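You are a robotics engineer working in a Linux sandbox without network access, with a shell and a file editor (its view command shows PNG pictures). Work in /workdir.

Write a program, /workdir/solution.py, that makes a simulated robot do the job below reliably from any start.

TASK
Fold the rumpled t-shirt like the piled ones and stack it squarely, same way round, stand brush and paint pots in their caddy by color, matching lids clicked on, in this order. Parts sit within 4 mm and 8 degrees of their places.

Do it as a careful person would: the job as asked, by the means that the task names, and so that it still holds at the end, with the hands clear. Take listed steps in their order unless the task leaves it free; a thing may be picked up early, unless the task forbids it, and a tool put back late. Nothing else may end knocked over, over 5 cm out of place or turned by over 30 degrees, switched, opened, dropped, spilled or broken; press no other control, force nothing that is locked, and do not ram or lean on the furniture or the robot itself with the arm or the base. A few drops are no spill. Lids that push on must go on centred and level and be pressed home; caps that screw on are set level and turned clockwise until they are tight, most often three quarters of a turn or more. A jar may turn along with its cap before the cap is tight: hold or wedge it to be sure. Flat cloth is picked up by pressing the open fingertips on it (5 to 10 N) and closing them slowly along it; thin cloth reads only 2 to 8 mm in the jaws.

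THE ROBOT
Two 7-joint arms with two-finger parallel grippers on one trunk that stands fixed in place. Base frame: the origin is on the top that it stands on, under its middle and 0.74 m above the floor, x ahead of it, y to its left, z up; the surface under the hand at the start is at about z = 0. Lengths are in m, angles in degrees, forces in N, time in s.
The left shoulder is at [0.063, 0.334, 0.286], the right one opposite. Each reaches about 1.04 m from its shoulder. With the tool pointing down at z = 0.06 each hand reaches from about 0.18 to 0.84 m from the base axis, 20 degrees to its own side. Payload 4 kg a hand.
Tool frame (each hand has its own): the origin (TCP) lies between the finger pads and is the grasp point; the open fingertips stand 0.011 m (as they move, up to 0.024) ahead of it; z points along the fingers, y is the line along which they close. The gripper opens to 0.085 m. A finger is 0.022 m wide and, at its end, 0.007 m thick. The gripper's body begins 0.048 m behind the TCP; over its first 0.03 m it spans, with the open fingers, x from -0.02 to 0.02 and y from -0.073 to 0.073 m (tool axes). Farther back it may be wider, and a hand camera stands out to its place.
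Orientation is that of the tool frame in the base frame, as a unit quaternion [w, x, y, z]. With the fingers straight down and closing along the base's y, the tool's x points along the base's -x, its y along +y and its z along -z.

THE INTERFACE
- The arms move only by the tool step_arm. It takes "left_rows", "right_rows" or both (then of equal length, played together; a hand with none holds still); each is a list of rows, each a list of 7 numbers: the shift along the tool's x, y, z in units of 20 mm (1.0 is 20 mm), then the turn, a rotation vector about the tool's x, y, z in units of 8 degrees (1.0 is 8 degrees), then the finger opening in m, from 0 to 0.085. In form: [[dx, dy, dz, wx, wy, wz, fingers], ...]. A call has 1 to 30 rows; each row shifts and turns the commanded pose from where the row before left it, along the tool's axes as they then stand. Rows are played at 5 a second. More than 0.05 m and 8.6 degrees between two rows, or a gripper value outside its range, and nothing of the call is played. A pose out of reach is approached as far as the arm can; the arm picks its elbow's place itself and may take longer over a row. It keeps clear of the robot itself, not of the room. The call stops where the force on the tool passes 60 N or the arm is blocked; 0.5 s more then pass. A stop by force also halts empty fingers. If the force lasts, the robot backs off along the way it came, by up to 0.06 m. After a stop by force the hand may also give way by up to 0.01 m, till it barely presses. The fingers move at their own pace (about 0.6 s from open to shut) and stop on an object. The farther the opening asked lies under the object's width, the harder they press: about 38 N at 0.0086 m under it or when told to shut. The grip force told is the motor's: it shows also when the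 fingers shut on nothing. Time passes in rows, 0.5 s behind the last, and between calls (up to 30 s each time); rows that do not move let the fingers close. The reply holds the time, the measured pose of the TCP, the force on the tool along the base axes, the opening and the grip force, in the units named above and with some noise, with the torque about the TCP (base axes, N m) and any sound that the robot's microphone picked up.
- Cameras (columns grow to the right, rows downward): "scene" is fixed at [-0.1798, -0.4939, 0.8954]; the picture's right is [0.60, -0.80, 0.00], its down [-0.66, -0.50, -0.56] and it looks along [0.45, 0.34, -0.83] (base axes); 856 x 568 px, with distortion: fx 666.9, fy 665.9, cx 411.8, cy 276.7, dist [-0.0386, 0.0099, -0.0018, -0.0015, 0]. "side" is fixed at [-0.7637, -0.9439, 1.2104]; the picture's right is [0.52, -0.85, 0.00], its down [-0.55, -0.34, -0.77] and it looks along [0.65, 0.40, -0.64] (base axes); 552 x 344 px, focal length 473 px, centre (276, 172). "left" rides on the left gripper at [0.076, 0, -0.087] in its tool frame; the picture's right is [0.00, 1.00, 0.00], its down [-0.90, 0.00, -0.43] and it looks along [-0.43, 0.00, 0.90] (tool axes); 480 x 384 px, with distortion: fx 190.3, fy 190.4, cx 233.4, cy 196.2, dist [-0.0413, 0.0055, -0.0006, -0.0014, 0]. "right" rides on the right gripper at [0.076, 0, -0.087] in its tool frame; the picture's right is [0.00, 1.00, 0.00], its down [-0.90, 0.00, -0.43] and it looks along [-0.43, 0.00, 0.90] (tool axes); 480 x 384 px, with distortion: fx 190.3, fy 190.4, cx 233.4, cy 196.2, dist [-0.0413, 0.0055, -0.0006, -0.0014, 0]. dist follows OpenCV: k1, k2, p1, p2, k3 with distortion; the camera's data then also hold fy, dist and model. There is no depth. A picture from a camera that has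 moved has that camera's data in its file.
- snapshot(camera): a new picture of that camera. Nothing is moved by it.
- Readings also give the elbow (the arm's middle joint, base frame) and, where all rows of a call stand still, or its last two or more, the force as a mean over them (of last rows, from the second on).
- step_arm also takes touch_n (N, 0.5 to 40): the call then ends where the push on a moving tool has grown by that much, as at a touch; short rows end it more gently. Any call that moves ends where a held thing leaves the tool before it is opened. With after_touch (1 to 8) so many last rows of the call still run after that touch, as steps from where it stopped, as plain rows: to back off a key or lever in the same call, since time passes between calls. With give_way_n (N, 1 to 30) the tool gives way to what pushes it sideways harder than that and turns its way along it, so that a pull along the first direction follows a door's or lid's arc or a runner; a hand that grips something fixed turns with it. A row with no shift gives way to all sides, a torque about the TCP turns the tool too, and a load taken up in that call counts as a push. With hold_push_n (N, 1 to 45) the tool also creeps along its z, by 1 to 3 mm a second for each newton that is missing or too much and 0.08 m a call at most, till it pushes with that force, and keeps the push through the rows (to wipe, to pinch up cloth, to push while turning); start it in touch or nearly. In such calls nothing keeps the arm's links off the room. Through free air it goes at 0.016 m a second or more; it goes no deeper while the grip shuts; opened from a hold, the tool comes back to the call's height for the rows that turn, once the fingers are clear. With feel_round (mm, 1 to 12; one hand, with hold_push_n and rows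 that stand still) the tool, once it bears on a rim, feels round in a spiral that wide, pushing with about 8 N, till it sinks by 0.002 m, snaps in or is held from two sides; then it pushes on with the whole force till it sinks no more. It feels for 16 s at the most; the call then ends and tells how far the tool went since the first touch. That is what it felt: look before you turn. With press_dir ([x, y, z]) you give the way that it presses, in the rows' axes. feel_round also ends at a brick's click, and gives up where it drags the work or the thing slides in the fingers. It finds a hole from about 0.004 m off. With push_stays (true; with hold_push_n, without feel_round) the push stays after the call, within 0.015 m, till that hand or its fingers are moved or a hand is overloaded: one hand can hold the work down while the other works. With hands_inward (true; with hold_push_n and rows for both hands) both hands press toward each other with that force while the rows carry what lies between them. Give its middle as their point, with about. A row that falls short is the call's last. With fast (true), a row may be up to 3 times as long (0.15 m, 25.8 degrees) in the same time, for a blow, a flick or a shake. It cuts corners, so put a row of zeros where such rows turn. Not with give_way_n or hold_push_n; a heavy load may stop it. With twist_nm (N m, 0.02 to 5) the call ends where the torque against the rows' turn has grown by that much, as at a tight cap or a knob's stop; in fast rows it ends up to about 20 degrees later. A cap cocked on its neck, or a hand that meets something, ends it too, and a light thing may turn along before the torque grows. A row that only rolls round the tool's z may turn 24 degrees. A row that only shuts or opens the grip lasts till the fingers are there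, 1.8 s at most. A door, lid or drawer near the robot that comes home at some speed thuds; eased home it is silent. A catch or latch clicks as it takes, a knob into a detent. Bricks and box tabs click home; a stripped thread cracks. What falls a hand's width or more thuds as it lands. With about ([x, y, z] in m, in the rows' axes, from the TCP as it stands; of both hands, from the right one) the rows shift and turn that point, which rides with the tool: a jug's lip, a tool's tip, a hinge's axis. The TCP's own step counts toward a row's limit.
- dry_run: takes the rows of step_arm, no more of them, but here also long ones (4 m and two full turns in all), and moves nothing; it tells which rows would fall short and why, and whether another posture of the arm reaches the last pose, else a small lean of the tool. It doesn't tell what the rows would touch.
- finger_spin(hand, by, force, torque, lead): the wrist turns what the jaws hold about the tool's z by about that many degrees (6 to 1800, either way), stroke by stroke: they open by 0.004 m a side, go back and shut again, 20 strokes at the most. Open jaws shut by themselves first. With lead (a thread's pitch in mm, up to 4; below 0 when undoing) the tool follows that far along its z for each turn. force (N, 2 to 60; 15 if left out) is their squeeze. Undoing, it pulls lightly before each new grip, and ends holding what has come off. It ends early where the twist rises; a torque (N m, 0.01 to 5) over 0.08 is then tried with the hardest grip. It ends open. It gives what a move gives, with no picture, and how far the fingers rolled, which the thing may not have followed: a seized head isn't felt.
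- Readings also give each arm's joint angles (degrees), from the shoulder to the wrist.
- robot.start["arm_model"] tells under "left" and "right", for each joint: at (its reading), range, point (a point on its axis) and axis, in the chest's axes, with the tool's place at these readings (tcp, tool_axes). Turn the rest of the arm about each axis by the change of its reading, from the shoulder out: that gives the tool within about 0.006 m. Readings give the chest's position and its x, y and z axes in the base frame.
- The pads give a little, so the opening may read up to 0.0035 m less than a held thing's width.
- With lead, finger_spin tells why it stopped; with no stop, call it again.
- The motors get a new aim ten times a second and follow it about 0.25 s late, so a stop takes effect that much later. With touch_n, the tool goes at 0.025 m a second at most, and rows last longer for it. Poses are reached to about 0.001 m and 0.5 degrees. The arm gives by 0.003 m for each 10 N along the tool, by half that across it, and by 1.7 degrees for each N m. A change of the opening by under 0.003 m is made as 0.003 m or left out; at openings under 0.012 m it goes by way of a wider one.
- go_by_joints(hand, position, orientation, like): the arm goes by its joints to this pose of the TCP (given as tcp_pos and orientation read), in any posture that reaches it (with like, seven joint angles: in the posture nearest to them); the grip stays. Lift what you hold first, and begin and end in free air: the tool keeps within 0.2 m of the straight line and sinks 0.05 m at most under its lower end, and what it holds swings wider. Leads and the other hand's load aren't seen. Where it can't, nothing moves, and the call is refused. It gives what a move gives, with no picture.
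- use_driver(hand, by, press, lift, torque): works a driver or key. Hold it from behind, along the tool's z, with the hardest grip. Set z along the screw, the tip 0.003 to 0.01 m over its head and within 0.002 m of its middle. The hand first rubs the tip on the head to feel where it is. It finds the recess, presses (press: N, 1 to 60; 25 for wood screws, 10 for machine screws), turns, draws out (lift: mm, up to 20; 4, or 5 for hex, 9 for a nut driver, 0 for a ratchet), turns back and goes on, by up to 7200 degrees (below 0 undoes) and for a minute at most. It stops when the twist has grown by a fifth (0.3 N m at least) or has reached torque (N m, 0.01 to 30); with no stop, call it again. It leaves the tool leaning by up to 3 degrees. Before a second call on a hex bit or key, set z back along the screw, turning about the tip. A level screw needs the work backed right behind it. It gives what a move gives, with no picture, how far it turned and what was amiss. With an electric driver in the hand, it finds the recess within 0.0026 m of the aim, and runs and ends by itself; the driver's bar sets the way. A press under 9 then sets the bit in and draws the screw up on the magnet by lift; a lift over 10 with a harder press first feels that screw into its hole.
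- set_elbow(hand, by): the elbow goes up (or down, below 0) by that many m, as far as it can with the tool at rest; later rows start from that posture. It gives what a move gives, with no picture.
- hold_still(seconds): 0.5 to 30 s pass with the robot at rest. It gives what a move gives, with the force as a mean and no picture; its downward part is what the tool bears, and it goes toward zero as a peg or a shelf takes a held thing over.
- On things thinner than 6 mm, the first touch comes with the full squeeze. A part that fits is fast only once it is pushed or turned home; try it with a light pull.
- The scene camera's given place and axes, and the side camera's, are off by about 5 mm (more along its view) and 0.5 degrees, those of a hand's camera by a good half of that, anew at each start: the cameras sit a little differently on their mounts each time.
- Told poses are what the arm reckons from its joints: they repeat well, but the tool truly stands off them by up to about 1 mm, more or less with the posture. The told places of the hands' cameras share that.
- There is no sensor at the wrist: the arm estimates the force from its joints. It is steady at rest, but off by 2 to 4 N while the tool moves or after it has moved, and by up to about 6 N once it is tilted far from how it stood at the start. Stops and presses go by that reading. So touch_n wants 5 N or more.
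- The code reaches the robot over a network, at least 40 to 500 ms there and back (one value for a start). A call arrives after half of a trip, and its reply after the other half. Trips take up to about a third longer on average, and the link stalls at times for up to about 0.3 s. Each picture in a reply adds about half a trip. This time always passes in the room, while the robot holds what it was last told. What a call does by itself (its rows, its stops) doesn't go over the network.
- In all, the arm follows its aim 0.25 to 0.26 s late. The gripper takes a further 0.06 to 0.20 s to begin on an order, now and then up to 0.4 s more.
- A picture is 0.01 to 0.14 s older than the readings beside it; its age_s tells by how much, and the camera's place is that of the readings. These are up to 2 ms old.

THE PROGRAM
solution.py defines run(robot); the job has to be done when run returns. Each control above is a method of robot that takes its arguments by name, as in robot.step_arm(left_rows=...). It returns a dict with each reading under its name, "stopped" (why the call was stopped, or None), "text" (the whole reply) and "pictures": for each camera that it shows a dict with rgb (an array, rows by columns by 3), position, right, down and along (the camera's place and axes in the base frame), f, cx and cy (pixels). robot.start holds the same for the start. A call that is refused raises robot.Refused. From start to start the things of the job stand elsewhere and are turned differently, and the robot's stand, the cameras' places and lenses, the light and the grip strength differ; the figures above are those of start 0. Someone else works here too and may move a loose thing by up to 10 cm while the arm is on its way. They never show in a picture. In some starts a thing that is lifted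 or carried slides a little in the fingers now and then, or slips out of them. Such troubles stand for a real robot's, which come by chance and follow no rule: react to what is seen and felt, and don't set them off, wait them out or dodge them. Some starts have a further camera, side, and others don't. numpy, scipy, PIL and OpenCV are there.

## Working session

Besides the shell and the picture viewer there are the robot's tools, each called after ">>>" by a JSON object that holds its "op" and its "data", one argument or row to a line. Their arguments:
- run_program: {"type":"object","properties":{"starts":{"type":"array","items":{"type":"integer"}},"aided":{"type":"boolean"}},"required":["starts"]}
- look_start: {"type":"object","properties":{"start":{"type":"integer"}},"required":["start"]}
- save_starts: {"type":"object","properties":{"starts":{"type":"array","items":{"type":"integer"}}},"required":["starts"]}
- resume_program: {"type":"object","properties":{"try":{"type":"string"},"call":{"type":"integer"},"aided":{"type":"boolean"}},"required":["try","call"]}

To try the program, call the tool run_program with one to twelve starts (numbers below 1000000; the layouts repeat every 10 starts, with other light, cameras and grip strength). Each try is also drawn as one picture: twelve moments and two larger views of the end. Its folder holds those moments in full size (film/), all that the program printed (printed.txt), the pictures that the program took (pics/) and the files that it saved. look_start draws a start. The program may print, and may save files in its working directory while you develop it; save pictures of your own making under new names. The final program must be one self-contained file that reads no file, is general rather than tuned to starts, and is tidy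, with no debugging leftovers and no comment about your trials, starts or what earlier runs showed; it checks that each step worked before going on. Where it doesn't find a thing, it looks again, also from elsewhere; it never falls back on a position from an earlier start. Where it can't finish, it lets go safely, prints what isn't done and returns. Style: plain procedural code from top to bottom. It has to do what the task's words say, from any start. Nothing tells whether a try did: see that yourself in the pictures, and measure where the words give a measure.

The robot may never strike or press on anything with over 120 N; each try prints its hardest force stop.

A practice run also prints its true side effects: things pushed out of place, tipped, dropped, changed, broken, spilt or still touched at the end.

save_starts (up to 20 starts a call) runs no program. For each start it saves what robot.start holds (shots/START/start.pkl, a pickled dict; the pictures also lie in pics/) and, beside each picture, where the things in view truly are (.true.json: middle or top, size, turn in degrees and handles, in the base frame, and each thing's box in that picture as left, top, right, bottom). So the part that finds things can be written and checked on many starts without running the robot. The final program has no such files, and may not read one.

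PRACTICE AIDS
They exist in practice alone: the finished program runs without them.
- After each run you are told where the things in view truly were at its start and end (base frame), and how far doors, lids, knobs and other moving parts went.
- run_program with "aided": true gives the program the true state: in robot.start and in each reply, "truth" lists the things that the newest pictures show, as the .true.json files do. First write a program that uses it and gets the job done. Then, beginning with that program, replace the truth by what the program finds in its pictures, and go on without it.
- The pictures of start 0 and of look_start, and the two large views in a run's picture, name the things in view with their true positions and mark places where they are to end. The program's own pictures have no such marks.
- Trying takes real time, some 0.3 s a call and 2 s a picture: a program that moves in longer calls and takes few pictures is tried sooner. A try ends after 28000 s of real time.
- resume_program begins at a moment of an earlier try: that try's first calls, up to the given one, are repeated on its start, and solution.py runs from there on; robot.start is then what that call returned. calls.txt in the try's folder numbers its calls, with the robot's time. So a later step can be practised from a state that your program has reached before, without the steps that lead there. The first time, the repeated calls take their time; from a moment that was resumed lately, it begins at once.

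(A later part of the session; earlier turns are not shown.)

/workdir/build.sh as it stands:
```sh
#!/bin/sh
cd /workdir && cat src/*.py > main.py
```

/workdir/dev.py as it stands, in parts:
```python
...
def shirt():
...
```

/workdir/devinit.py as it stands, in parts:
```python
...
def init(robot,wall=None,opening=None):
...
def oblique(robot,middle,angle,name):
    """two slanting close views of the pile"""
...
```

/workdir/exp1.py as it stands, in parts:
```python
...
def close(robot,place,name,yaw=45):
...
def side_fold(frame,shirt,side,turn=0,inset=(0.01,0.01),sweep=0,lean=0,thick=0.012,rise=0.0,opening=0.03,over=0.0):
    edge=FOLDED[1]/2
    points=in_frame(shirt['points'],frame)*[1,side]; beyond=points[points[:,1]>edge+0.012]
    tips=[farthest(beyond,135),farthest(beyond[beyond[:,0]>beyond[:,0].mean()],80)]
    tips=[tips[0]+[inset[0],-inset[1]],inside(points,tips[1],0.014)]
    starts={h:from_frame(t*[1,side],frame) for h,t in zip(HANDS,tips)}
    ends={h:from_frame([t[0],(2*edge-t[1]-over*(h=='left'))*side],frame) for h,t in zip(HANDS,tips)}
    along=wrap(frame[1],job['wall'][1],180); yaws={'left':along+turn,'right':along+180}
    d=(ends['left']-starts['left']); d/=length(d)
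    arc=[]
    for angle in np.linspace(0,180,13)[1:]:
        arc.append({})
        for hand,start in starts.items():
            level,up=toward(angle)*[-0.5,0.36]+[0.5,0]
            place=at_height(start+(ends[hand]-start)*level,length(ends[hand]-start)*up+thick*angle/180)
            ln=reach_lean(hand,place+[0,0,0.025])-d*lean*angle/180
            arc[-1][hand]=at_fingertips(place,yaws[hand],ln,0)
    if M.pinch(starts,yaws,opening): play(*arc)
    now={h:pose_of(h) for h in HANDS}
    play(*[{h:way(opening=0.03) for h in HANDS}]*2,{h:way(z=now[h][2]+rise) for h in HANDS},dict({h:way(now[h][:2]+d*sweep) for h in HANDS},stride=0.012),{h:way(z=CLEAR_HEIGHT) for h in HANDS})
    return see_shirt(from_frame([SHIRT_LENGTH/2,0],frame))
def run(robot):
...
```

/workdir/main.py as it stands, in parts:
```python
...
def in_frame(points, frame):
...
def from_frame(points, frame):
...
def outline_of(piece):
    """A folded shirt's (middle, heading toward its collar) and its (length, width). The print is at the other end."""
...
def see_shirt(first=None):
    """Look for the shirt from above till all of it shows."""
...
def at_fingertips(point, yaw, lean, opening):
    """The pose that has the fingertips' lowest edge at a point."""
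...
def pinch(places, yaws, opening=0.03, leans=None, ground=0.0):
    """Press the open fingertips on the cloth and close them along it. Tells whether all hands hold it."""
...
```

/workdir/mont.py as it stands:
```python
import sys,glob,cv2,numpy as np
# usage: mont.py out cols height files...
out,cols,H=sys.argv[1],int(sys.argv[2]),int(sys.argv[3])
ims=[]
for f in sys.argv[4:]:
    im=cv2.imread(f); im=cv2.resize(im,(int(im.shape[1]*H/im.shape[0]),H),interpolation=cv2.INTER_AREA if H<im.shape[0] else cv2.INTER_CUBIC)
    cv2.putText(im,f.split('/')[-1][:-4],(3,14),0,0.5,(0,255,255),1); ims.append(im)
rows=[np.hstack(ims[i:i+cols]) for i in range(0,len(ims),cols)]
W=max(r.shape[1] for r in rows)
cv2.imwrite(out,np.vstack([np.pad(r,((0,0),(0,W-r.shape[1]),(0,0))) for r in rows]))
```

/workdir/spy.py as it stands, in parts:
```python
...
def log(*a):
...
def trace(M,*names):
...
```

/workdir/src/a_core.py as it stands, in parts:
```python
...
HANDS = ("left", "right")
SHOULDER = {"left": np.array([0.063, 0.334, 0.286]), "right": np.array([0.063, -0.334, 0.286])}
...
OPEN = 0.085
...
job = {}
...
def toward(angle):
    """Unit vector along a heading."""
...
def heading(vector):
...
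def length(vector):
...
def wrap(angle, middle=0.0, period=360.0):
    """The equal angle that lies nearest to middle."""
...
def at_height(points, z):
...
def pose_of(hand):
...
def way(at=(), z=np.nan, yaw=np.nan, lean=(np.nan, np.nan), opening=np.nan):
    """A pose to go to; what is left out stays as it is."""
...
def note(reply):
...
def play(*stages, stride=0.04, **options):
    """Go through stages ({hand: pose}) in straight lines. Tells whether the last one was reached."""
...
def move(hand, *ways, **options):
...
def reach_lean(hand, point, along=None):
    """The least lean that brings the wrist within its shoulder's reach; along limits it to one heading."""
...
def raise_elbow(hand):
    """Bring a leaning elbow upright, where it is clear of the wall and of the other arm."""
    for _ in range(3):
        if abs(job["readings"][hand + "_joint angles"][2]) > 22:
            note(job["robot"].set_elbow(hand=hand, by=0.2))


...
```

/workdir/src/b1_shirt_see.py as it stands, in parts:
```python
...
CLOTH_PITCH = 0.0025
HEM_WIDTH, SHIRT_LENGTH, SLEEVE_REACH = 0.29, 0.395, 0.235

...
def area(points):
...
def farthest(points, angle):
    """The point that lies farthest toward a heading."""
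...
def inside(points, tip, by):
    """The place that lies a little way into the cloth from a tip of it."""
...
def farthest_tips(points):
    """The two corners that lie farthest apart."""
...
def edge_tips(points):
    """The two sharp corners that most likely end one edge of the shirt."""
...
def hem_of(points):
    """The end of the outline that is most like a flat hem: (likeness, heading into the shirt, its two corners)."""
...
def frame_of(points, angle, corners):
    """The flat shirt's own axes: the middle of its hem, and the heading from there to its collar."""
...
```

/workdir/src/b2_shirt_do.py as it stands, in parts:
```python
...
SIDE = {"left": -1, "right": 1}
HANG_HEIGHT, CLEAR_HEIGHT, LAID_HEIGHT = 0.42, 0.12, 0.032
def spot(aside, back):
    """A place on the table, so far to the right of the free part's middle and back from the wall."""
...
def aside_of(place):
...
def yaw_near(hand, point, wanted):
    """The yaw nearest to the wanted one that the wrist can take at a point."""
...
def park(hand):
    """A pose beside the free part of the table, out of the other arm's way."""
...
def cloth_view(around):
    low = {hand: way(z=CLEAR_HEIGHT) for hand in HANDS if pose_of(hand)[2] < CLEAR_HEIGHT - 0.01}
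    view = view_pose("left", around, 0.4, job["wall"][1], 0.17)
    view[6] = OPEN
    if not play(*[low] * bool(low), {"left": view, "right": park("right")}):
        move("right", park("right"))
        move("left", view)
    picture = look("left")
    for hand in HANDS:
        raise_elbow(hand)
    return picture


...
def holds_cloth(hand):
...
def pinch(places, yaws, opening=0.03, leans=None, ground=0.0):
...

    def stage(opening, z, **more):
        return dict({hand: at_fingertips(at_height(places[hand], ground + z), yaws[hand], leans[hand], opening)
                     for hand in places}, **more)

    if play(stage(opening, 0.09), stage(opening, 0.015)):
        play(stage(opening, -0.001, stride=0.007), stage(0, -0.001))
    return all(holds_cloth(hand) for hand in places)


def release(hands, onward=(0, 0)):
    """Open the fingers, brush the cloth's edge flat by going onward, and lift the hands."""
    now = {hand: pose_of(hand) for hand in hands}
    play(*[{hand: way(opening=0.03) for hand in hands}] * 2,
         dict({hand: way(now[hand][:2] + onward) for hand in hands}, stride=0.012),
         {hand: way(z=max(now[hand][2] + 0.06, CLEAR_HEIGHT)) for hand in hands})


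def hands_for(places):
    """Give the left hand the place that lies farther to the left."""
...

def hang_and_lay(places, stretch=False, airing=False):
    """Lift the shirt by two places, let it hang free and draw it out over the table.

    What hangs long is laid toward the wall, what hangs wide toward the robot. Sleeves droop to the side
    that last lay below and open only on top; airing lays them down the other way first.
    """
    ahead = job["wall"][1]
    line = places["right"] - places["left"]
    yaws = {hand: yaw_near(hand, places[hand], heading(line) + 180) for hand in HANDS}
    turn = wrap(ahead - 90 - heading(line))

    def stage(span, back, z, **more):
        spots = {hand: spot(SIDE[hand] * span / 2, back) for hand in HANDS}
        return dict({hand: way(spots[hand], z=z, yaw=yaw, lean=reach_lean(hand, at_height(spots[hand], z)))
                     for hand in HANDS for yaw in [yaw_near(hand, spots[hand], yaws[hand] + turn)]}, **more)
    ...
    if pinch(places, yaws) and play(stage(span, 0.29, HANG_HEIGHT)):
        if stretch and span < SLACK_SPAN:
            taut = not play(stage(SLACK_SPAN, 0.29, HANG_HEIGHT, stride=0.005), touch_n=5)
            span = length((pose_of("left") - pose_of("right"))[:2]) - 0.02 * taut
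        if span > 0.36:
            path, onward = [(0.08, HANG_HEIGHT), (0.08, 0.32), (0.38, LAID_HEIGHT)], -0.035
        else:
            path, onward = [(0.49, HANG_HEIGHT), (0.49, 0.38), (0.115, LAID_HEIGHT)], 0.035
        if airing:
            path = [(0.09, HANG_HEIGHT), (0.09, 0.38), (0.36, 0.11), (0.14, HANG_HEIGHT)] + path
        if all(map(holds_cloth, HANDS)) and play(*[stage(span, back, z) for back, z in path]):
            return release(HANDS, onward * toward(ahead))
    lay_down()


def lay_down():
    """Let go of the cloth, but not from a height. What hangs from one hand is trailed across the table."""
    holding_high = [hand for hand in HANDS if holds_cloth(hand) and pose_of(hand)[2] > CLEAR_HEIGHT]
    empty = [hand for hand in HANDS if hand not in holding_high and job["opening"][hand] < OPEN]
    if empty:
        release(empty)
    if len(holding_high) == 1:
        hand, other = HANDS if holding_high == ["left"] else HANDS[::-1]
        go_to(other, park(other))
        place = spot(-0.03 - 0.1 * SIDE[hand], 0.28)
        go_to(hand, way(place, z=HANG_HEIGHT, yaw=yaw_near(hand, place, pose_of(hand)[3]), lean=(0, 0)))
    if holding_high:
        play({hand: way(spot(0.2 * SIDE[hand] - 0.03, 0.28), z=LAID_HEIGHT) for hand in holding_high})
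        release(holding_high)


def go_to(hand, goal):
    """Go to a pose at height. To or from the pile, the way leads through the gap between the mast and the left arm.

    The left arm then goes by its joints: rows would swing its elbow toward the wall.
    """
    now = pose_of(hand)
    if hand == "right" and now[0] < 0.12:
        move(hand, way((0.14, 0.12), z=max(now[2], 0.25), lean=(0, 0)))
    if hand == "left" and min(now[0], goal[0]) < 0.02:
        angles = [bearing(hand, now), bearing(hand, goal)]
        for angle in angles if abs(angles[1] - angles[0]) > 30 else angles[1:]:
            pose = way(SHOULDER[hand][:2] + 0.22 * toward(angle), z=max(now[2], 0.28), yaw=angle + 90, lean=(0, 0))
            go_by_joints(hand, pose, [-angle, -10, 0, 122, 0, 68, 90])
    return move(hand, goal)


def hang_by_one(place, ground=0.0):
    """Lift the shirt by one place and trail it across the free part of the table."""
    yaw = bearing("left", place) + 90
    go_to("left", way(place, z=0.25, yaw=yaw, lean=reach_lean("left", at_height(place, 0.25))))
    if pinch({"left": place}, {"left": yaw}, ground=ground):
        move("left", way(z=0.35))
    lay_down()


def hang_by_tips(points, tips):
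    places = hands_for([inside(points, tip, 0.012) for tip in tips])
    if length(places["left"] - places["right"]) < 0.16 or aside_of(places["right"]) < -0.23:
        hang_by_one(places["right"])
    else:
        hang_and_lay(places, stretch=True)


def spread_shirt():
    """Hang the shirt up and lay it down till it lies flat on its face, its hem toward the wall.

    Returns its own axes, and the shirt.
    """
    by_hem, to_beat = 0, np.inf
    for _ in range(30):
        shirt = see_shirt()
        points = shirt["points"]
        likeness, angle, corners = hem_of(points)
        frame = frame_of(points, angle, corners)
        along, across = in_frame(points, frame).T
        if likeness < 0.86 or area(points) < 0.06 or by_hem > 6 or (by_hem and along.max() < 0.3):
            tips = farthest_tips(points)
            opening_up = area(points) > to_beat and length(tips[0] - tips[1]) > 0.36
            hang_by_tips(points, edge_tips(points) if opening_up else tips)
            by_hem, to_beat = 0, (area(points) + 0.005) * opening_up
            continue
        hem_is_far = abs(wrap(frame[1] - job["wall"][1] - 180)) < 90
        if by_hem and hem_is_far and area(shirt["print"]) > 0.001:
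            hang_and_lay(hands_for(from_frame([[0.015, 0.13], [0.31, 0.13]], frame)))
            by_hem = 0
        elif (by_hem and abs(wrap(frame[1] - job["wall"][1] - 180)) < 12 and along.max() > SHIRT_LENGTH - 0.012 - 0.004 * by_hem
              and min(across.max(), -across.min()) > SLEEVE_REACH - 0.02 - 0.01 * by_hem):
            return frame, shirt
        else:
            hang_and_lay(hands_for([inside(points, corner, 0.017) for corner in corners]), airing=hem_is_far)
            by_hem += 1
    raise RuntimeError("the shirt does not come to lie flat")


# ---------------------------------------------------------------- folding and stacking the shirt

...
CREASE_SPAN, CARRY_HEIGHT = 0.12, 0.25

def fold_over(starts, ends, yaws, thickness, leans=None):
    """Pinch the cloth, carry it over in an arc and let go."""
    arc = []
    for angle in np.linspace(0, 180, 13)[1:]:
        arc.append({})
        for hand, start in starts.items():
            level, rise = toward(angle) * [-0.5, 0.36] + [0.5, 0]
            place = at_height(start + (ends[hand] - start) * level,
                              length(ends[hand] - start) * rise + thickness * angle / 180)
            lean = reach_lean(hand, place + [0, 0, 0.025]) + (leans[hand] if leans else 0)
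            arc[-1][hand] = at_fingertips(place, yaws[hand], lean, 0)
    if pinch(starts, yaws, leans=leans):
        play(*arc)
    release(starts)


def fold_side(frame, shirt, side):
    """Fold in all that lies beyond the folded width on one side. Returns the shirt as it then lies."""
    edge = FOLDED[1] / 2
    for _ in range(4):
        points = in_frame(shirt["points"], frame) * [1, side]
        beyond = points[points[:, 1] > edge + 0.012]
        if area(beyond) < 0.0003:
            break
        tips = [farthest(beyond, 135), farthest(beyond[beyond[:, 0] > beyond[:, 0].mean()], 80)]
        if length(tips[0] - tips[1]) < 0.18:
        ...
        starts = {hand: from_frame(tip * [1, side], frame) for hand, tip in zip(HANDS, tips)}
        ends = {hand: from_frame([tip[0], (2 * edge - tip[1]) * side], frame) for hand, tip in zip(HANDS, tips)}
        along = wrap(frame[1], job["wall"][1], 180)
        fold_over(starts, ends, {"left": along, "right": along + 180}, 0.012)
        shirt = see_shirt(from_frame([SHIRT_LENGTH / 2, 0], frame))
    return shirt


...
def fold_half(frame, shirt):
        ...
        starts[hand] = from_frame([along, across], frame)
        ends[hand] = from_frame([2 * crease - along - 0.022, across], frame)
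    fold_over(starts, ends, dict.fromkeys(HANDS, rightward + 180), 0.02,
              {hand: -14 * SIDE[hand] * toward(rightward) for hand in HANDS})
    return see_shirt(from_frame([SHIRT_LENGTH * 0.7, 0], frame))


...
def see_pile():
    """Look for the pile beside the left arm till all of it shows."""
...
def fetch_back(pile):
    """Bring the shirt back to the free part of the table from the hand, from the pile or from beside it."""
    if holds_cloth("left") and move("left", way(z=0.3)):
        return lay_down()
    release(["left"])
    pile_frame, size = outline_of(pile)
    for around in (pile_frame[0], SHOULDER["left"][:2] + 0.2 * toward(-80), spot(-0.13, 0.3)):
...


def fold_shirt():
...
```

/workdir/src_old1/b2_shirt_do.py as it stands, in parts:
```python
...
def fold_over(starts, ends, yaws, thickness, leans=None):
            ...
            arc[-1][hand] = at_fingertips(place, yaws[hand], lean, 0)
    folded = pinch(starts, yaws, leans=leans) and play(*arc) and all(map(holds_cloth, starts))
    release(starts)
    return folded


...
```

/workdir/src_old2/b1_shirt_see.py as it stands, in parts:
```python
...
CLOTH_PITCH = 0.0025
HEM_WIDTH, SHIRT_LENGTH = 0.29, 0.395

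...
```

View /workdir/v/a.png

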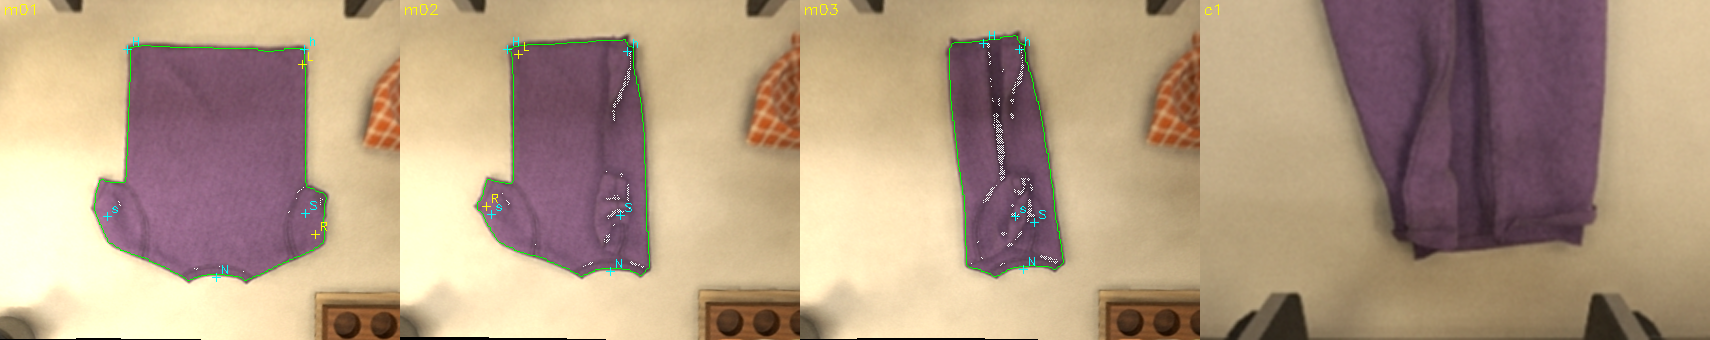

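```bash
cd /workdir; python - <<'EOF'
s=open('exp1.py').read()
s=s.replace("way(now[h][:2]+d*sweep)","way(now[h][:2]+d*sweep*(h=='left'))")
s+='''    half(frame,shirt,**C)
    close(robot,from_frame([0.33,0],frame),'c2',225)
def half(frame,shirt,sweep=0,rise=0,lean=0,short=0.022,thick=0.02,span=0.06):
    points = in_frame(shirt["points"], frame)
    crease = points[:, 0].max() - FOLDED[0]
    hem = points[points[:, 0] < points[:, 0].min() + 0.06, 1]
    rightward = wrap(frame[1], job["wall"][1], 180) - 90
    starts, ends = {}, {}
    for hand in HANDS:
        across = (hem.min() + hem.max()) / 2 + span * SIDE[hand] * toward(rightward) @ toward(frame[1] + 90)
        along = points[np.argsort(abs(points[:, 1] - across))[:800], 0].min() + 0.013
        starts[hand] = from_frame([along, across], frame)
        ends[hand] = from_frame([2 * crease - along - short, across], frame)
    yaws=dict.fromkeys(HANDS, rightward + 180); leans={hand: -14 * SIDE[hand] * toward(rightward) for hand in HANDS}
    d=toward(frame[1]); arc=[]
    for angle in np.linspace(0,180,13)[1:]:
        arc.append({})
        for hand,start in starts.items():
            level,up=toward(angle)*[-0.5,0.36]+[0.5,0]
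            place=at_height(start+(ends[hand]-start)*level,length(ends[hand]-start)*up+thick*angle/180)
            ln=reach_lean(hand,place+[0,0,0.025])-d*lean*angle/180+leans[hand]
            arc[-1][hand]=at_fingertips(place,yaws[hand],ln,0)
    if M.pinch(starts,yaws,leans=leans): play(*arc)
    now={h:pose_of(h) for h in HANDS}
    play(*[{h:way(opening=0.03) for h in HANDS}]*2,{h:way(z=now[h][2]+rise) for h in HANDS},dict({h:way(now[h][:2]+d*sweep) for h in HANDS},stride=0.012),{h:way(z=CLEAR_HEIGHT) for h in HANDS})
    return see_shirt(from_frame([SHIRT_LENGTH*0.7,0],frame))
'''
open('exp1.py','w').write(s)
EOF
cp exp1.py solution.py; cat >> solution.py <<'EOF'
WALL=(0.582,44)
A=dict(sweep=0.03,rise=0.004)
B=dict(lean=35)
C=dict(sweep=0.035,rise=0.004,short=0.02)
EOF
```

```text
(no output)
```

>>> {"op": "resume_program", "data": {
  "try": "033_start56",
  "call": 29,
  "aided": false
}}

```text
start 56: the program ran to its end; ended at 154 s after 35 calls; force stops 0; side effects: none; picture: runs/035_start56/film.png
truly, at the start (base frame, m): purple t-shirt middle [0.175, -0.134, 0.032], its own corners (two of the hem, then the upper outer ends) [[0.129, -0.216, 0.004], [0.197, -0.165, 0.001], [0.278, -0.132, 0.003], [0.088, -0.099, 0.009]], the middle of its top edge [0.2, -0.047, 0.01], 22% lying open; orange paint pot middle [0.4, -0.47, 0.028], turned -45.0 degrees; black paint pot middle [0.45, -0.521, 0.028], turned -45.0 degrees; green paint pot middle [0.349, -0.419, 0.028], turned -45.0 degrees; stencil brush middle [0.308, -0.562, 0.042], turned -45.0 degrees; orange pot lid middle [0.405, -0.572, 0.012], turned -45.0 degrees; black pot lid middle [0.298, -0.465, 0.012], turned -45.0 degrees; green pot lid middle [0.351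, -0.518, 0.012], turned -45.0 degrees; paint board middle [0.392, -0.477, 0.003], turned -45.0 degrees; paint caddy middle [0.463, -0.407, 0.018], turned -45.0 degrees; orange napkin middle [0.772, -0.183, 0.014], its own corners [[0.837, -0.192, 0.001], [0.817, -0.101, 0.004], [0.669, -0.202, 0.001], [0.808, -0.294, 0.001]], 34% lying open
truly, at the end (base frame, m): purple t-shirt middle [0.402, -0.084, 0.014], its own corners (two of the hem, then the upper outer ends) [[0.291, -0.11, 0.006], [0.358, -0.174, 0.005], [0.43, -0.11, 0.018], [0.392, -0.086, 0.024]], the middle of its top edge [0.337, -0.156, 0.002], 26% lying open; orange paint pot middle [0.4, -0.47, 0.028], turned -45.0 degrees; black paint pot middle [0.45, -0.521, 0.028], turned -45.0 degrees; green paint pot middle [0.349, -0.419, 0.028], turned -45.0 degrees; stencil brush middle [0.308, -0.562, 0.042], turned -45.0 degrees; orange pot lid middle [0.405, -0.572, 0.012], turned -45.0 degrees; black pot lid middle [0.298, -0.465, 0.012], turned -45.0 degrees; green pot lid middle [0.351, -0.518, 0.012], turned -45.0 degrees; paint caddy middle [0.463, -0.407, 0.018], turned -45.0 degrees; paint board middle [0.392, -0.477, 0.003], turned -45.0 degrees; orange napkin middle [0.772, -0.183, 0.014], its own corners [[0.837, -0.192, 0.001], [0.817, -0.101, 0.004], [0.669, -0.202, 0.001], [0.808, -0.294, 0.001]], 34% lying open
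```

```bash
cd /workdir; d=runs/035_start56; python mont.py v/a.png 5 340 $d/m02.png $d/m03.png $d/c1.png $d/m04.png $d/c2.png; grep -E "PINCH|SHORT|STOP" $d/log.txt | cut -c1-200
```

```text
#3 t=73.8 rt=3 {'hand': 'left', 'by': 0.2} l[0.4209, -0.0255, 0.4] F[0.0, -1.4, -0.5] o=0.0853/0.0 q3=23 ev=0.24  ['left SHORT: row 1']
#4 t=74.7 rt=3 {'hand': 'left', 'by': 0.2} l[0.4208, -0.0255, 0.4] F[0.0, -1.4, -0.4] o=0.0853/0.0 q3=23 ev=0.24  ['left SHORT: row 1']
#5 t=75.6 rt=4 {'hand': 'left', 'by': 0.2} l[0.4209, -0.0255, 0.4] F[0.0, -1.4, -0.5] o=0.0853/0.0 q3=23 ev=0.24  ['left SHORT: row 1']
PINCH {'left': array([ 0.6627, -0.0016]), 'right': array([ 0.4825, -0.2232])} ({'left': np.float64(44.601793103804226), 'right': np.float64(224.60179310380423)}, 0.03) True
#12 t=96.4 rt=146 {'hand': 'left', 'by': 0.2} l[0.4372, -0.0461, 0.3999] F[-0.6, 1.6, -0.3] o=0.0853/0.0 q3=23 ev=0.24  ['left SHORT: row 1']
#13 t=97.3 rt=147 {'hand': 'left', 'by': 0.2} l[0.4372, -0.0461, 0.3999] F[-0.7, 1.5, -0.4] o=0.0853/0.0 q3=23 ev=0.24  ['left SHORT: row 1']
#14 t=98.2 rt=148 {'hand': 'left', 'by': 0.2} l[0.4372, -0.0461, 0.3999] F[-0.7, 1.6, -0.3] o=0.0853/0.0 q3=23 ev=0.24  ['left SHORT: row 1']
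PINCH {'left': array([0.4929, 0.1756]), 'right': array([0.2741, 0.0465])} ({'left': np.float64(44.601793103804226), 'right': np.float64(224.60179310380423)}, 0.03) True
#21 t=120.4 rt=253 {'hand': 'left', 'by': 0.2} l[0.436, -0.047, 0.4] F[-0.2, -0.5, 0.1] o=0.0853/0.2 q3=24 ev=0.24  ['left SHORT: row 1']
#22 t=121.3 rt=254 {'hand': 'left', 'by': 0.2} l[0.436, -0.047, 0.4001] F[-0.2, -0.5, 0.2] o=0.0853/0.0 q3=24 ev=0.24  ['left SHORT: row 1']
#23 t=122.2 rt=255 {'hand': 'left', 'by': 0.2} l[0.436, -0.047, 0.4001] F[-0.2, -0.5, 0.1] o=0.0853/0.1 q3=24 ev=0.24  ['left SHORT: row 1']
#24 t=123.5 rt=256 {'hand': 'right', 'by': 0.2} r[0.5321, -0.2898, 0.2992] F[0.1, -1.0, 0.1] o=0.0295/0.0 q3=-15 ev=-0.09  ['right SHORT: row 1']
PINCH {'left': array([0.5431, 0.1407]), 'right': array([0.6267, 0.0546])} ({'left': np.float64(134.60179310380423), 'right': np.float64(134.60179310380423)},) True
#33 t=148.6 rt=357 {'hand': 'left', 'by': 0.2} l[0.3812, -0.1006, 0.4006] F[-1.1, -0.9, -1.6] o=0.0853/0.1 q3=18 ev=0.22  ['left SHORT: row 1']
```

View /workdir/v/a.png

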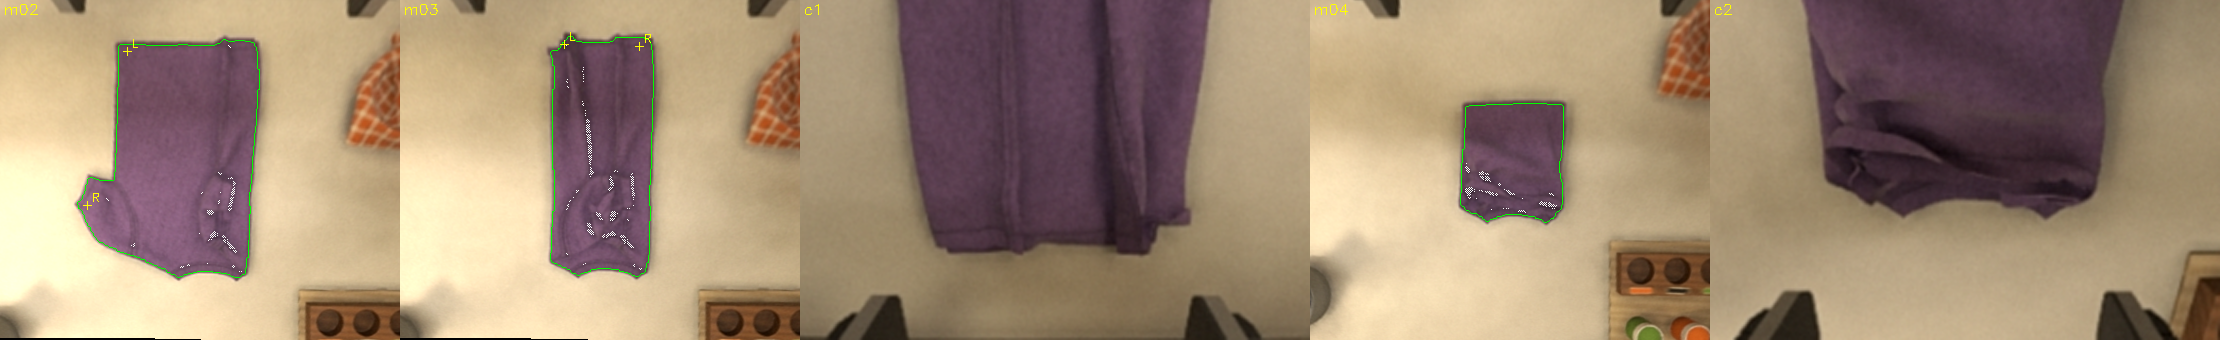

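```bash
cd /workdir; for s in 47 49 42; do echo == $s; sed -n 1,22p runs/027_start$s/log.txt | grep -v -E "TRUTH|snap|MAP|HEM_OF|FRAME" | cut -c1-330; done
```

```text
== 47
#1 t=4.0 rt=3  l[0.3801, 0.0004, 0.3296] F[0.6, 0.1, 1.6] o=0.0852/0.1 q3=26 ev=0.23  
WALL_IN <pic> -> (0.4800, 44)
#3 t=9.2 rt=9  l[0.326, -0.0745, 0.4004] F[1.3, 0.4, 0.2] o=0.0852/0.2 q3=6 ev=0.24 r[0.4614, -0.3613, 0.2994] F[-0.1, -0.7, -2.7] o=0.0852/0.0 q3=-9 ev=-0.14  
#5 t=12.1 rt=12  l[0.1682, -0.2291, 0.4004] F[-0.7, -0.1, 1.5] o=0.0852/0.1 q3=4 ev=0.15 r[0.4602, -0.3625, 0.3003] F[-0.6, -3.0, -2.6] o=0.0852/0.2 q3=-9 ev=-0.14  
#7 t=15.2 rt=16  l[0.1529, -0.2256, 0.3796] F[1.5, -0.2, 0.4] o=0.0296/0.0 q3=6 ev=0.15 r[0.4265, -0.3404, 0.2798] F[-1.8, -0.3, -3.6] o=0.0304/0.0 q3=-17 ev=-0.16  ['left SHORT: row 2 (row 2: the arm would meet the other arm; short by 0.013 m and 5.0 degrees)']
PINCH {'left': array([-0.0273, -0.172 ]), 'right': array([ 0.1614, -0.1714])} ({'left': np.float64(180.1892381555873), 'right': np.float64(180.18923815558728)},) False
#8 t=16.8 rt=18  l[0.153, -0.2249, 0.4388] F[-0.1, 0.7, -0.5] o=0.0348/0.1 q3=5 ev=0.14 r[0.4267, -0.3409, 0.3401] F[-2.0, -1.2, -2.5] o=0.0355/0.0 q3=-17 ev=-0.16  
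#9 t=19.3 rt=20  l[0.3264, -0.0751, 0.4008] F[0.3, -0.8, 1.6] o=0.0852/0.1 q3=7 ev=0.23 r[0.4607, -0.3613, 0.2993] F[-1.7, -0.4, 0.2] o=0.0355/0.1 q3=-19 ev=-0.15  
#11 t=22.2 rt=24  l[0.1677, -0.2292, 0.4004] F[-1.3, -0.5, 0.1] o=0.0852/0.1 q3=2 ev=0.15 r[0.461, -0.3621, 0.2998] F[-1.4, -0.4, -0.9] o=0.0355/0.0 q3=-19 ev=-0.15  
== 49
#1 t=4.3 rt=3  l[0.3805, -0.0003, 0.3304] F[1.8, 0.1, -0.2] o=0.0853/0.0 q3=23 ev=0.24  
WALL_IN <pic> -> (0.4780, 45)
#3 t=10.5 rt=9  l[0.3253, -0.0699, 0.3985] F[2.6, -0.7, 0.2] o=0.0853/0.1 q3=6 ev=0.24 r[0.4645, -0.3544, 0.2996] F[-0.2, -0.9, -1.5] o=0.0853/0.1 q3=-29 ev=-0.16  
#5 t=12.3 rt=11 {'hand': 'right', 'by': 0.2} r[0.4643, -0.3548, 0.2998] F[0.0, -0.6, -1.5] o=0.0853/0.1 q3=-29 ev=-0.16  ['right SHORT: row 1']
#6 t=13.5 rt=12 {'hand': 'right', 'by': 0.2} r[0.4643, -0.3548, 0.2998] F[-0.3, -0.5, -1.3] o=0.0853/0.0 q3=-29 ev=-0.16  ['right SHORT: row 1']
#7 t=14.6 rt=13 {'hand': 'right', 'by': 0.2} r[0.4643, -0.3548, 0.2998] F[-0.1, -0.6, -1.5] o=0.0853/0.1 q3=-29 ev=-0.16  ['right SHORT: row 1']
#8 t=17.7 rt=15  l[0.1681, -0.2271, 0.4007] F[2.0, 0.5, -0.1] o=0.0853/0.1 q3=1 ev=0.16 r[0.4665, -0.355, 0.2999] F[-0.6, -0.4, -1.7] o=0.0853/0.0 q3=-29 ev=-0.16  
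#10 t=19.4 rt=17 {'hand': 'right', 'by': 0.2} r[0.4666, -0.3549, 0.2999] F[-0.7, -0.5, -1.6] o=0.0853/0.1 q3=-29 ev=-0.16  ['right SHORT: row 1']
#11 t=20.6 rt=18 {'hand': 'right', 'by': 0.2} r[0.4666, -0.3549, 0.2999] F[-0.6, -0.6, -1.8] o=0.0853/0.0 q3=-29 ev=-0.16  ['right SHORT: row 1']
#12 t=21.7 rt=19 {'hand': 'right', 'by': 0.2} r[0.4666, -0.3549, 0.2999] F[-0.7, -0.6, -1.7] o=0.0853/0.0 q3=-29 ev=-0.16  ['right SHORT: row 1']
#13 t=27.2 rt=26  l[-0.0283, -0.1815, 0.0388] F[1.0, -0.7, 1.2] o=0.0308/0.0 q3=8 ev=0.02 r[0.1645, -0.1751, 0.0415] F[-0.9, -0.5, 0.5] o=0.0304/0.0 q3=-28 ev=0.03  
#14 t=29.7 rt=44  l[-0.0284, -0.1801, 0.0272] F[0.4, -0.1, 9.3] o=0.0048/16.0 q3=6 ev=0.02 r[0.1684, -0.1756, 0.0266] F[-0.9, -0.1, 9.3] o=0.0028/30.1 q3=-23 ev=0.04  
PINCH {'left': array([-0.0279, -0.1798]), 'right': array([ 0.1638, -0.1803])} ({'left': np.float64(179.85579027776205), 'right': np.float64(179.85579027776208)},) True
#15 t=34.1 rt=84  l[0.2622, 0.0035, 0.4155] F[1.0, 0.4, 1.0] o=0.0043/30.4 q3=4 ev=0.26 r[0.3992, -0.1332, 0.4163] F[-0.5, -0.3, -1.4] o=0.0028/29.5 q3=-32 ev=-0.12  
== 42
#1 t=4.1 rt=3  l[0.3799, 0.0006, 0.3299] F[0.5, 1.6, -0.2] o=0.0853/0.0 q3=29 ev=0.23  
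WALL_IN <pic> -> (0.4760, 45)
#3 t=10.0 rt=9  l[0.3253, -0.0714, 0.4002] F[1.4, 1.1, 0.1] o=0.0853/0.0 q3=9 ev=0.23 r[0.4638, -0.3556, 0.2994] F[-0.4, -1.3, 0.0] o=0.0853/0.0 q3=-23 ev=-0.15  
#5 t=11.6 rt=11 {'hand': 'right', 'by': 0.2} r[0.4639, -0.3557, 0.2995] F[-0.5, -1.8, 0.2] o=0.0853/0.0 q3=-23 ev=-0.15  ['right SHORT: row 1']
#6 t=12.7 rt=12 {'hand': 'right', 'by': 0.2} r[0.4639, -0.3557, 0.2995] F[-0.5, -1.8, 0.1] o=0.0853/0.1 q3=-23 ev=-0.15  ['right SHORT: row 1']
#7 t=13.8 rt=13 {'hand': 'right', 'by': 0.2} r[0.4639, -0.3557, 0.2995] F[-0.5, -1.8, 0.3] o=0.0853/0.0 q3=-23 ev=-0.15  ['right SHORT: row 1']
#8 t=16.7 rt=15  l[0.1687, -0.2261, 0.4004] F[0.6, 2.8, -0.4] o=0.0853/0.1 q3=7 ev=0.15 r[0.4638, -0.357, 0.3] F[0.4, 1.5, -0.9] o=0.0853/0.0 q3=-23 ev=-0.15  
#10 t=18.3 rt=18 {'hand': 'right', 'by': 0.2} r[0.4638, -0.357, 0.3] F[0.2, 1.5, -0.9] o=0.0853/0.2 q3=-23 ev=-0.15  ['right SHORT: row 1']
#11 t=19.4 rt=19 {'hand': 'right', 'by': 0.2} r[0.4638, -0.357, 0.3] F[0.2, 1.7, -1.1] o=0.0853/0.0 q3=-23 ev=-0.15  ['right SHORT: row 1']
#12 t=20.5 rt=19 {'hand': 'right', 'by': 0.2} r[0.4638, -0.357, 0.3] F[0.2, 1.6, -0.9] o=0.0853/0.1 q3=-23 ev=-0.15  ['right SHORT: row 1']
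#13 t=27.0 rt=29  l[-0.0262, -0.1763, 0.0386] F[0.8, 2.2, -0.7] o=0.03/0.1 q3=8 ev=0.02 r[0.1663, -0.1688, 0.0423] F[-0.6, 0.6, 0.1] o=0.0304/0.0 q3=-25 ev=0.02  
#14 t=29.1 rt=47  l[-0.0251, -0.1764, 0.0268] F[1.7, 1.1, 6.2] o=0.0032/26.4 q3=6 ev=0.02 r[0.1669, -0.1677, 0.026] F[-0.2, 2.3, 8.1] o=0.0028/26.3 q3=-20 ev=0.04  
PINCH {'left': array([-0.025 , -0.1751]), 'right': array([ 0.1647, -0.172 ])} ({'left': np.float64(180.93378943742647), 'right': np.float64(180.93378943742647)},) True
#15 t=33.2 rt=87  l[0.2628, 0.0008, 0.4163] F[0.7, 0.6, 0.9] o=0.0032/27.2 q3=4 ev=0.26 r[0.3961, -0.1346, 0.4186] F[0.4, 0.1, 0.3] o=0.0024/27.7 q3=-26 ev=-0.12  
```

```bash
cd /workdir; cp -r src src_old3; python - <<'EOF'
p='src/b2_shirt_do.py'; s=open(p).read()
def rep(a,b):
    global s
    assert s.count(a)==1,(s.count(a),a); s=s.replace(a,b)
rep('''    view[6] = OPEN
    if not play(*[low]''','''    gap = view[:2] - SHOULDER["right"][:2]
    view[:2] += toward(heading(gap)) * max(0.21 - length(gap), 0)
    view[6] = OPEN
    if not play(*[low]''')
rep('''def release(hands, onward=(0, 0)):
    """Open the fingers, brush the cloth's edge flat by going onward, and lift the hands."""
    now = {hand: pose_of(hand) for hand in hands}
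    play(*[{hand: way(opening=0.03) for hand in hands}] * 2,
         dict({hand: way(now[hand][:2] + onward) for hand in hands}, stride=0.012),
         {hand: way(z=max(now[hand][2] + 0.06, CLEAR_HEIGHT)) for hand in hands})
''','''def release(hands, brushing=(), onward=(0, 0)):
    """Open the fingers and lift the hands. An edge that was turned over curls back unless it is brushed onward."""
    now = {hand: pose_of(hand) for hand in hands}
    play(*[{hand: way(opening=0.03) for hand in hands}] * 2, {hand: way(z=now[hand][2] + 0.004) for hand in hands},
         dict({hand: way(now[hand][:2] + onward) for hand in brushing}, stride=0.012),
         {hand: way(z=max(now[hand][2] + 0.06, CLEAR_HEIGHT)) for hand in hands})
''')
rep('''def hang_and_lay(places, stretch=False, airing=False):
    """Lift the shirt by two places, let it hang free and draw it out over the table.

    What hangs long is laid toward the wall, what hangs wide toward the robot. Sleeves droop to the side
    that last lay below and open only on top; airing lays them down the other way first.
    """
''','''def hang_and_lay(places, stretch=False, brushing=HANDS):
    """Lift the shirt by two places, let it hang free and draw it out over the table. Tells whether that worked.

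    What hangs long is laid toward the wall, what hangs wide toward the robot.
    """
''')
rep('''        if airing:
            path = [(0.09, HANG_HEIGHT), (0.09, 0.38), (0.36, 0.11), (0.14, HANG_HEIGHT)] + path
''','')
rep('''            return release(HANDS, onward * toward(ahead))
    lay_down()
''','''            release(HANDS, brushing, onward * toward(ahead))
            return True
    lay_down()
    return False
''')
a=s.index('def lay_down'); b=s.index('def go_to')
s=s[:a]+'''def lay_down():
    """Let go of the cloth, but not from a height: what hangs is trailed across the table by one hand."""
    holding = [hand for hand in HANDS if holds_cloth(hand) and pose_of(hand)[2] > CLEAR_HEIGHT][:1]
    others = [hand for hand in HANDS if hand not in holding and job["opening"][hand] < OPEN]
    if others:
        release(others)
    for hand in holding:
        other = HANDS[hand == "left"]
        go_to(other, park(other))
        place = spot(-0.03 - 0.1 * SIDE[hand], 0.28)
        go_to(hand, way(place, z=HANG_HEIGHT, yaw=yaw_near(hand, place, pose_of(hand)[3]), lean=(0, 0)))
        move(hand, way(spot(0.2 * SIDE[hand] - 0.03, 0.28), z=LAID_HEIGHT))
        release([hand])


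'''+s[b:]
a=s.index('def hang_by_tips'); b=s.index('# ---------------------------------------------------------------- folding and')
s=s[:a]+'''def hang_by_tips(points, tips):
    """Hang the shirt up by two tips, or by one where both hands have no room. Tells whether that worked."""
    places = hands_for([inside(points, tip, 0.012) for tip in tips])
    if length(places["left"] - places["right"]) < 0.16 or aside_of(places["right"]) < -0.23:
        return hang_by_one(places["right"])
    return hang_and_lay(places, stretch=True)


def spread_shirt():
    """Hang the shirt up and lay it down till it lies flat on its face, its hem toward the wall.

    Returns its own axes, and the shirt.
    """
    by_hem, misses, to_beat = 0, 0, np.inf
    for _ in range(30):
        shirt = see_shirt()
        points = shirt["points"]
        likeness, angle, corners = hem_of(points)
        frame = frame_of(points, angle, corners)
        along, across = in_frame(points, frame).T
        askew = abs(wrap(frame[1] - job["wall"][1] - 180))
        if misses > 1:
            hung = hang_by_one(inside(points, farthest(points, job["wall"][1] + 130 * (misses - 2)), 0.015))
            by_hem = 0
        elif likeness < 0.86 or area(points) < 0.06 or by_hem > 5 or (by_hem and along.max() < 0.3):
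            tips = farthest_tips(points)
            opening_up = area(points) > to_beat and length(tips[0] - tips[1]) > 0.36
            hung = hang_by_tips(points, edge_tips(points) if opening_up else tips)
            by_hem, to_beat = 0, (area(points) + 0.005) * opening_up
        elif by_hem and askew < 90 and area(shirt["print"]) > 0.001:
            hung = hang_and_lay(hands_for(from_frame([[0.015, 0.13], [0.31, 0.13]], frame)))
            by_hem = 0
        elif (by_hem and askew < 12 and along.max() > SHIRT_LENGTH - 0.012 - 0.004 * by_hem
              and min(across.max(), -across.min()) > HEM_WIDTH / 2 + 0.025 - 0.004 * by_hem):
            return frame, shirt
        else:
            places = hands_for([inside(points, corner, 0.017) for corner in corners])
            hung = hang_and_lay(places, brushing=HANDS if by_hem or askew > 90 else ())
            by_hem += hung
        misses = 0 if hung else misses + 1
    raise RuntimeError("the shirt does not come to lie flat")


'''+s[b:]
rep('''    if pinch({"left": place}, {"left": yaw}, ground=ground):
        move("left", way(z=0.35))
    lay_down()
''','''    hung = pinch({"left": place}, {"left": yaw}, ground=ground) and move("left", way(z=0.35))
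    lay_down()
    return hung
''')
rep('''def fold_over(starts, ends, yaws, thickness, leans=None):''','''def fold_over(starts, ends, yaws, thickness, brushing, leans=None):''')
rep('''    if pinch(starts, yaws, leans=leans):
        play(*arc)
    release(starts)
''','''    folded = pinch(starts, yaws, leans=leans) and play(*arc)
    release(starts, brushing if folded else (), 0.032 * toward(heading(ends["left"] - starts["left"])))
''')
rep('''(2 * edge - tip[1]) * side]''','''(2 * edge + 0.012 - tip[1]) * side]''')
rep('''{"left": along, "right": along + 180}, 0.012)''','''{"left": along, "right": along + 180}, 0.012, ["left"] * (len(tips) > 1))''')
rep('''along - 0.022, across]''','''along - 0.03, across]''')
rep('''dict.fromkeys(HANDS, rightward + 180), 0.02,
''','''dict.fromkeys(HANDS, rightward + 180), 0.02, HANDS,
''')
rep('''    if holds_cloth("left") and move("left", way(z=0.3)):
        return lay_down()
    release(["left"])
''','''    holding = [hand for hand in HANDS if holds_cloth(hand)]
    if holding:
        play({hand: way(z=CARRY_HEIGHT) for hand in holding})
    lay_down()
    if holding:
        return
    go_to("right", park("right"))
''')
open(p,'w').write(s)
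p='src/b1_shirt_see.py'; s=open(p).read()
rep('HEM_WIDTH, SHIRT_LENGTH, SLEEVE_REACH = 0.29, 0.395, 0.235','HEM_WIDTH, SHIRT_LENGTH = 0.29, 0.395')
open(p,'w').write(s)
p='src/a_core.py'; s=open(p).read()
rep('''    for _ in range(3):
        if abs(job["readings"][hand + "_joint angles"][2]) > 22:
            note(job["robot"].set_elbow(hand=hand, by=0.2))
''','''    if abs(job["readings"][hand + "_joint angles"][2]) > 22:
        note(job["robot"].set_elbow(hand=hand, by=0.2))
''')
open(p,'w').write(s)
EOF
grep -h -A1 -E "'by': 0.2" runs/03[03]_start*/log.txt runs/027*/log.txt | grep -E "'by': 0.2" | awk '{print $5, $(NF-5), $(NF-4), $(NF-3)}' | head -0
python - <<'EOF'
import re,glob
# how much does each successive set_elbow call change q3?
out=[]
for f in glob.glob('/workdir/runs/02[7]_*/log.txt')+glob.glob('/workdir/runs/033*/log.txt'):
    L=open(f).read().split('\n'); run=[]
    for l in L:
        if "'by': 0.2" in l: run.append((l.split("'hand': '")[1][0],int(re.search(r'q3=(-?\d+)',l).group(1))))
        elif run: out.append(tuple(run)); run=[]
from collections import Counter
print(Counter([o for o in out if len(o)>1 and any(a[0]==b[0] and abs(a[1]-b[1])>3 for a,b in zip(o,o[1:]))]).most_common(12), len(out))
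EOF
```

```text
[((('l', 35), ('l', 11)), 1), ((('l', 38), ('l', 22)), 1), ((('l', -27), ('l', -23), ('l', -23)), 1), ((('l', -28), ('l', -8)), 1), ((('l', -29), ('l', -8)), 1), ((('l', -27), ('l', -7)), 1), ((('l', -29), ('l', -9)), 1), ((('l', -146), ('l', -156), ('l', -156)), 1), ((('r', -26), ('r', -7)), 1)] 139
```

```bash
cd /workdir; python - <<'EOF'
p='src/a_core.py'; s=open(p).read()
def rep(a,b):
    global s
    assert s.count(a)==1,(s.count(a),a); s=s.replace(a,b)
rep('''    if abs(job["readings"][hand + "_joint angles"][2]) > 22:
        note(job["robot"].set_elbow(hand=hand, by=0.2))
''','''    for _ in range(2):
        if abs(job["readings"][hand + "_joint angles"][2]) > 25:
            note(job["robot"].set_elbow(hand=hand, by=0.2))
''')
open(p,'w').write(s)
p='src/b2_shirt_do.py'; s=open(p).read()
rep('''    def stage(opening, z, **more):
        return dict({hand: at_fingertips(at_height(places[hand], ground + z), yaws[hand], leans[hand], opening)
                     for hand in places}, **more)

    if play(stage(opening, 0.09), stage(opening, 0.015)):
        play(stage(opening, -0.001, stride=0.007), stage(0, -0.001))
    return all(holds_cloth(hand) for hand in places)
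''','''    def stage(hands, opening, z, **more):
        return dict({hand: at_fingertips(at_height(places[hand], ground + z), yaws[hand], leans[hand], opening)
                     for hand in hands}, **more)

    empty, approach = list(places), [0.09, 0.015]
    for depth in (0.001, 0.0025):
        if not empty or not play(*[stage(empty, opening, z) for z in approach]):
            break
        play(stage(empty, opening, -depth, stride=0.007), stage(empty, 0, -depth))
        empty, approach = [hand for hand in places if not holds_cloth(hand)], [0.02] * 3
    return not empty
''')
open(p,'w').write(s)
EOF
./build.sh
cat > shirt.py <<'EOF'
import sys; sys.path.insert(0,"/workdir")
from devinit import *
trace(M,'wall_in','frame_of','outline_of','is_oblong','lies_well','fetch_back','pinch_crease','draw_onto_pile','hang_and_lay','hang_by_one')
def run(robot):
    robot=init(robot); robot.cap=CAP
    try: M.fold_shirt(); log('DONE'); robot.cap=1e9; oblique(robot,*outline_of(see_pile())[0],'o')
    except Capped: log('CAPPED')
    except RuntimeError as e: log('ERROR',e)
EOF
cp shirt.py solution.py; echo "CAP=300" >> solution.py; python -c "import main"
```

```text
(no output)
```

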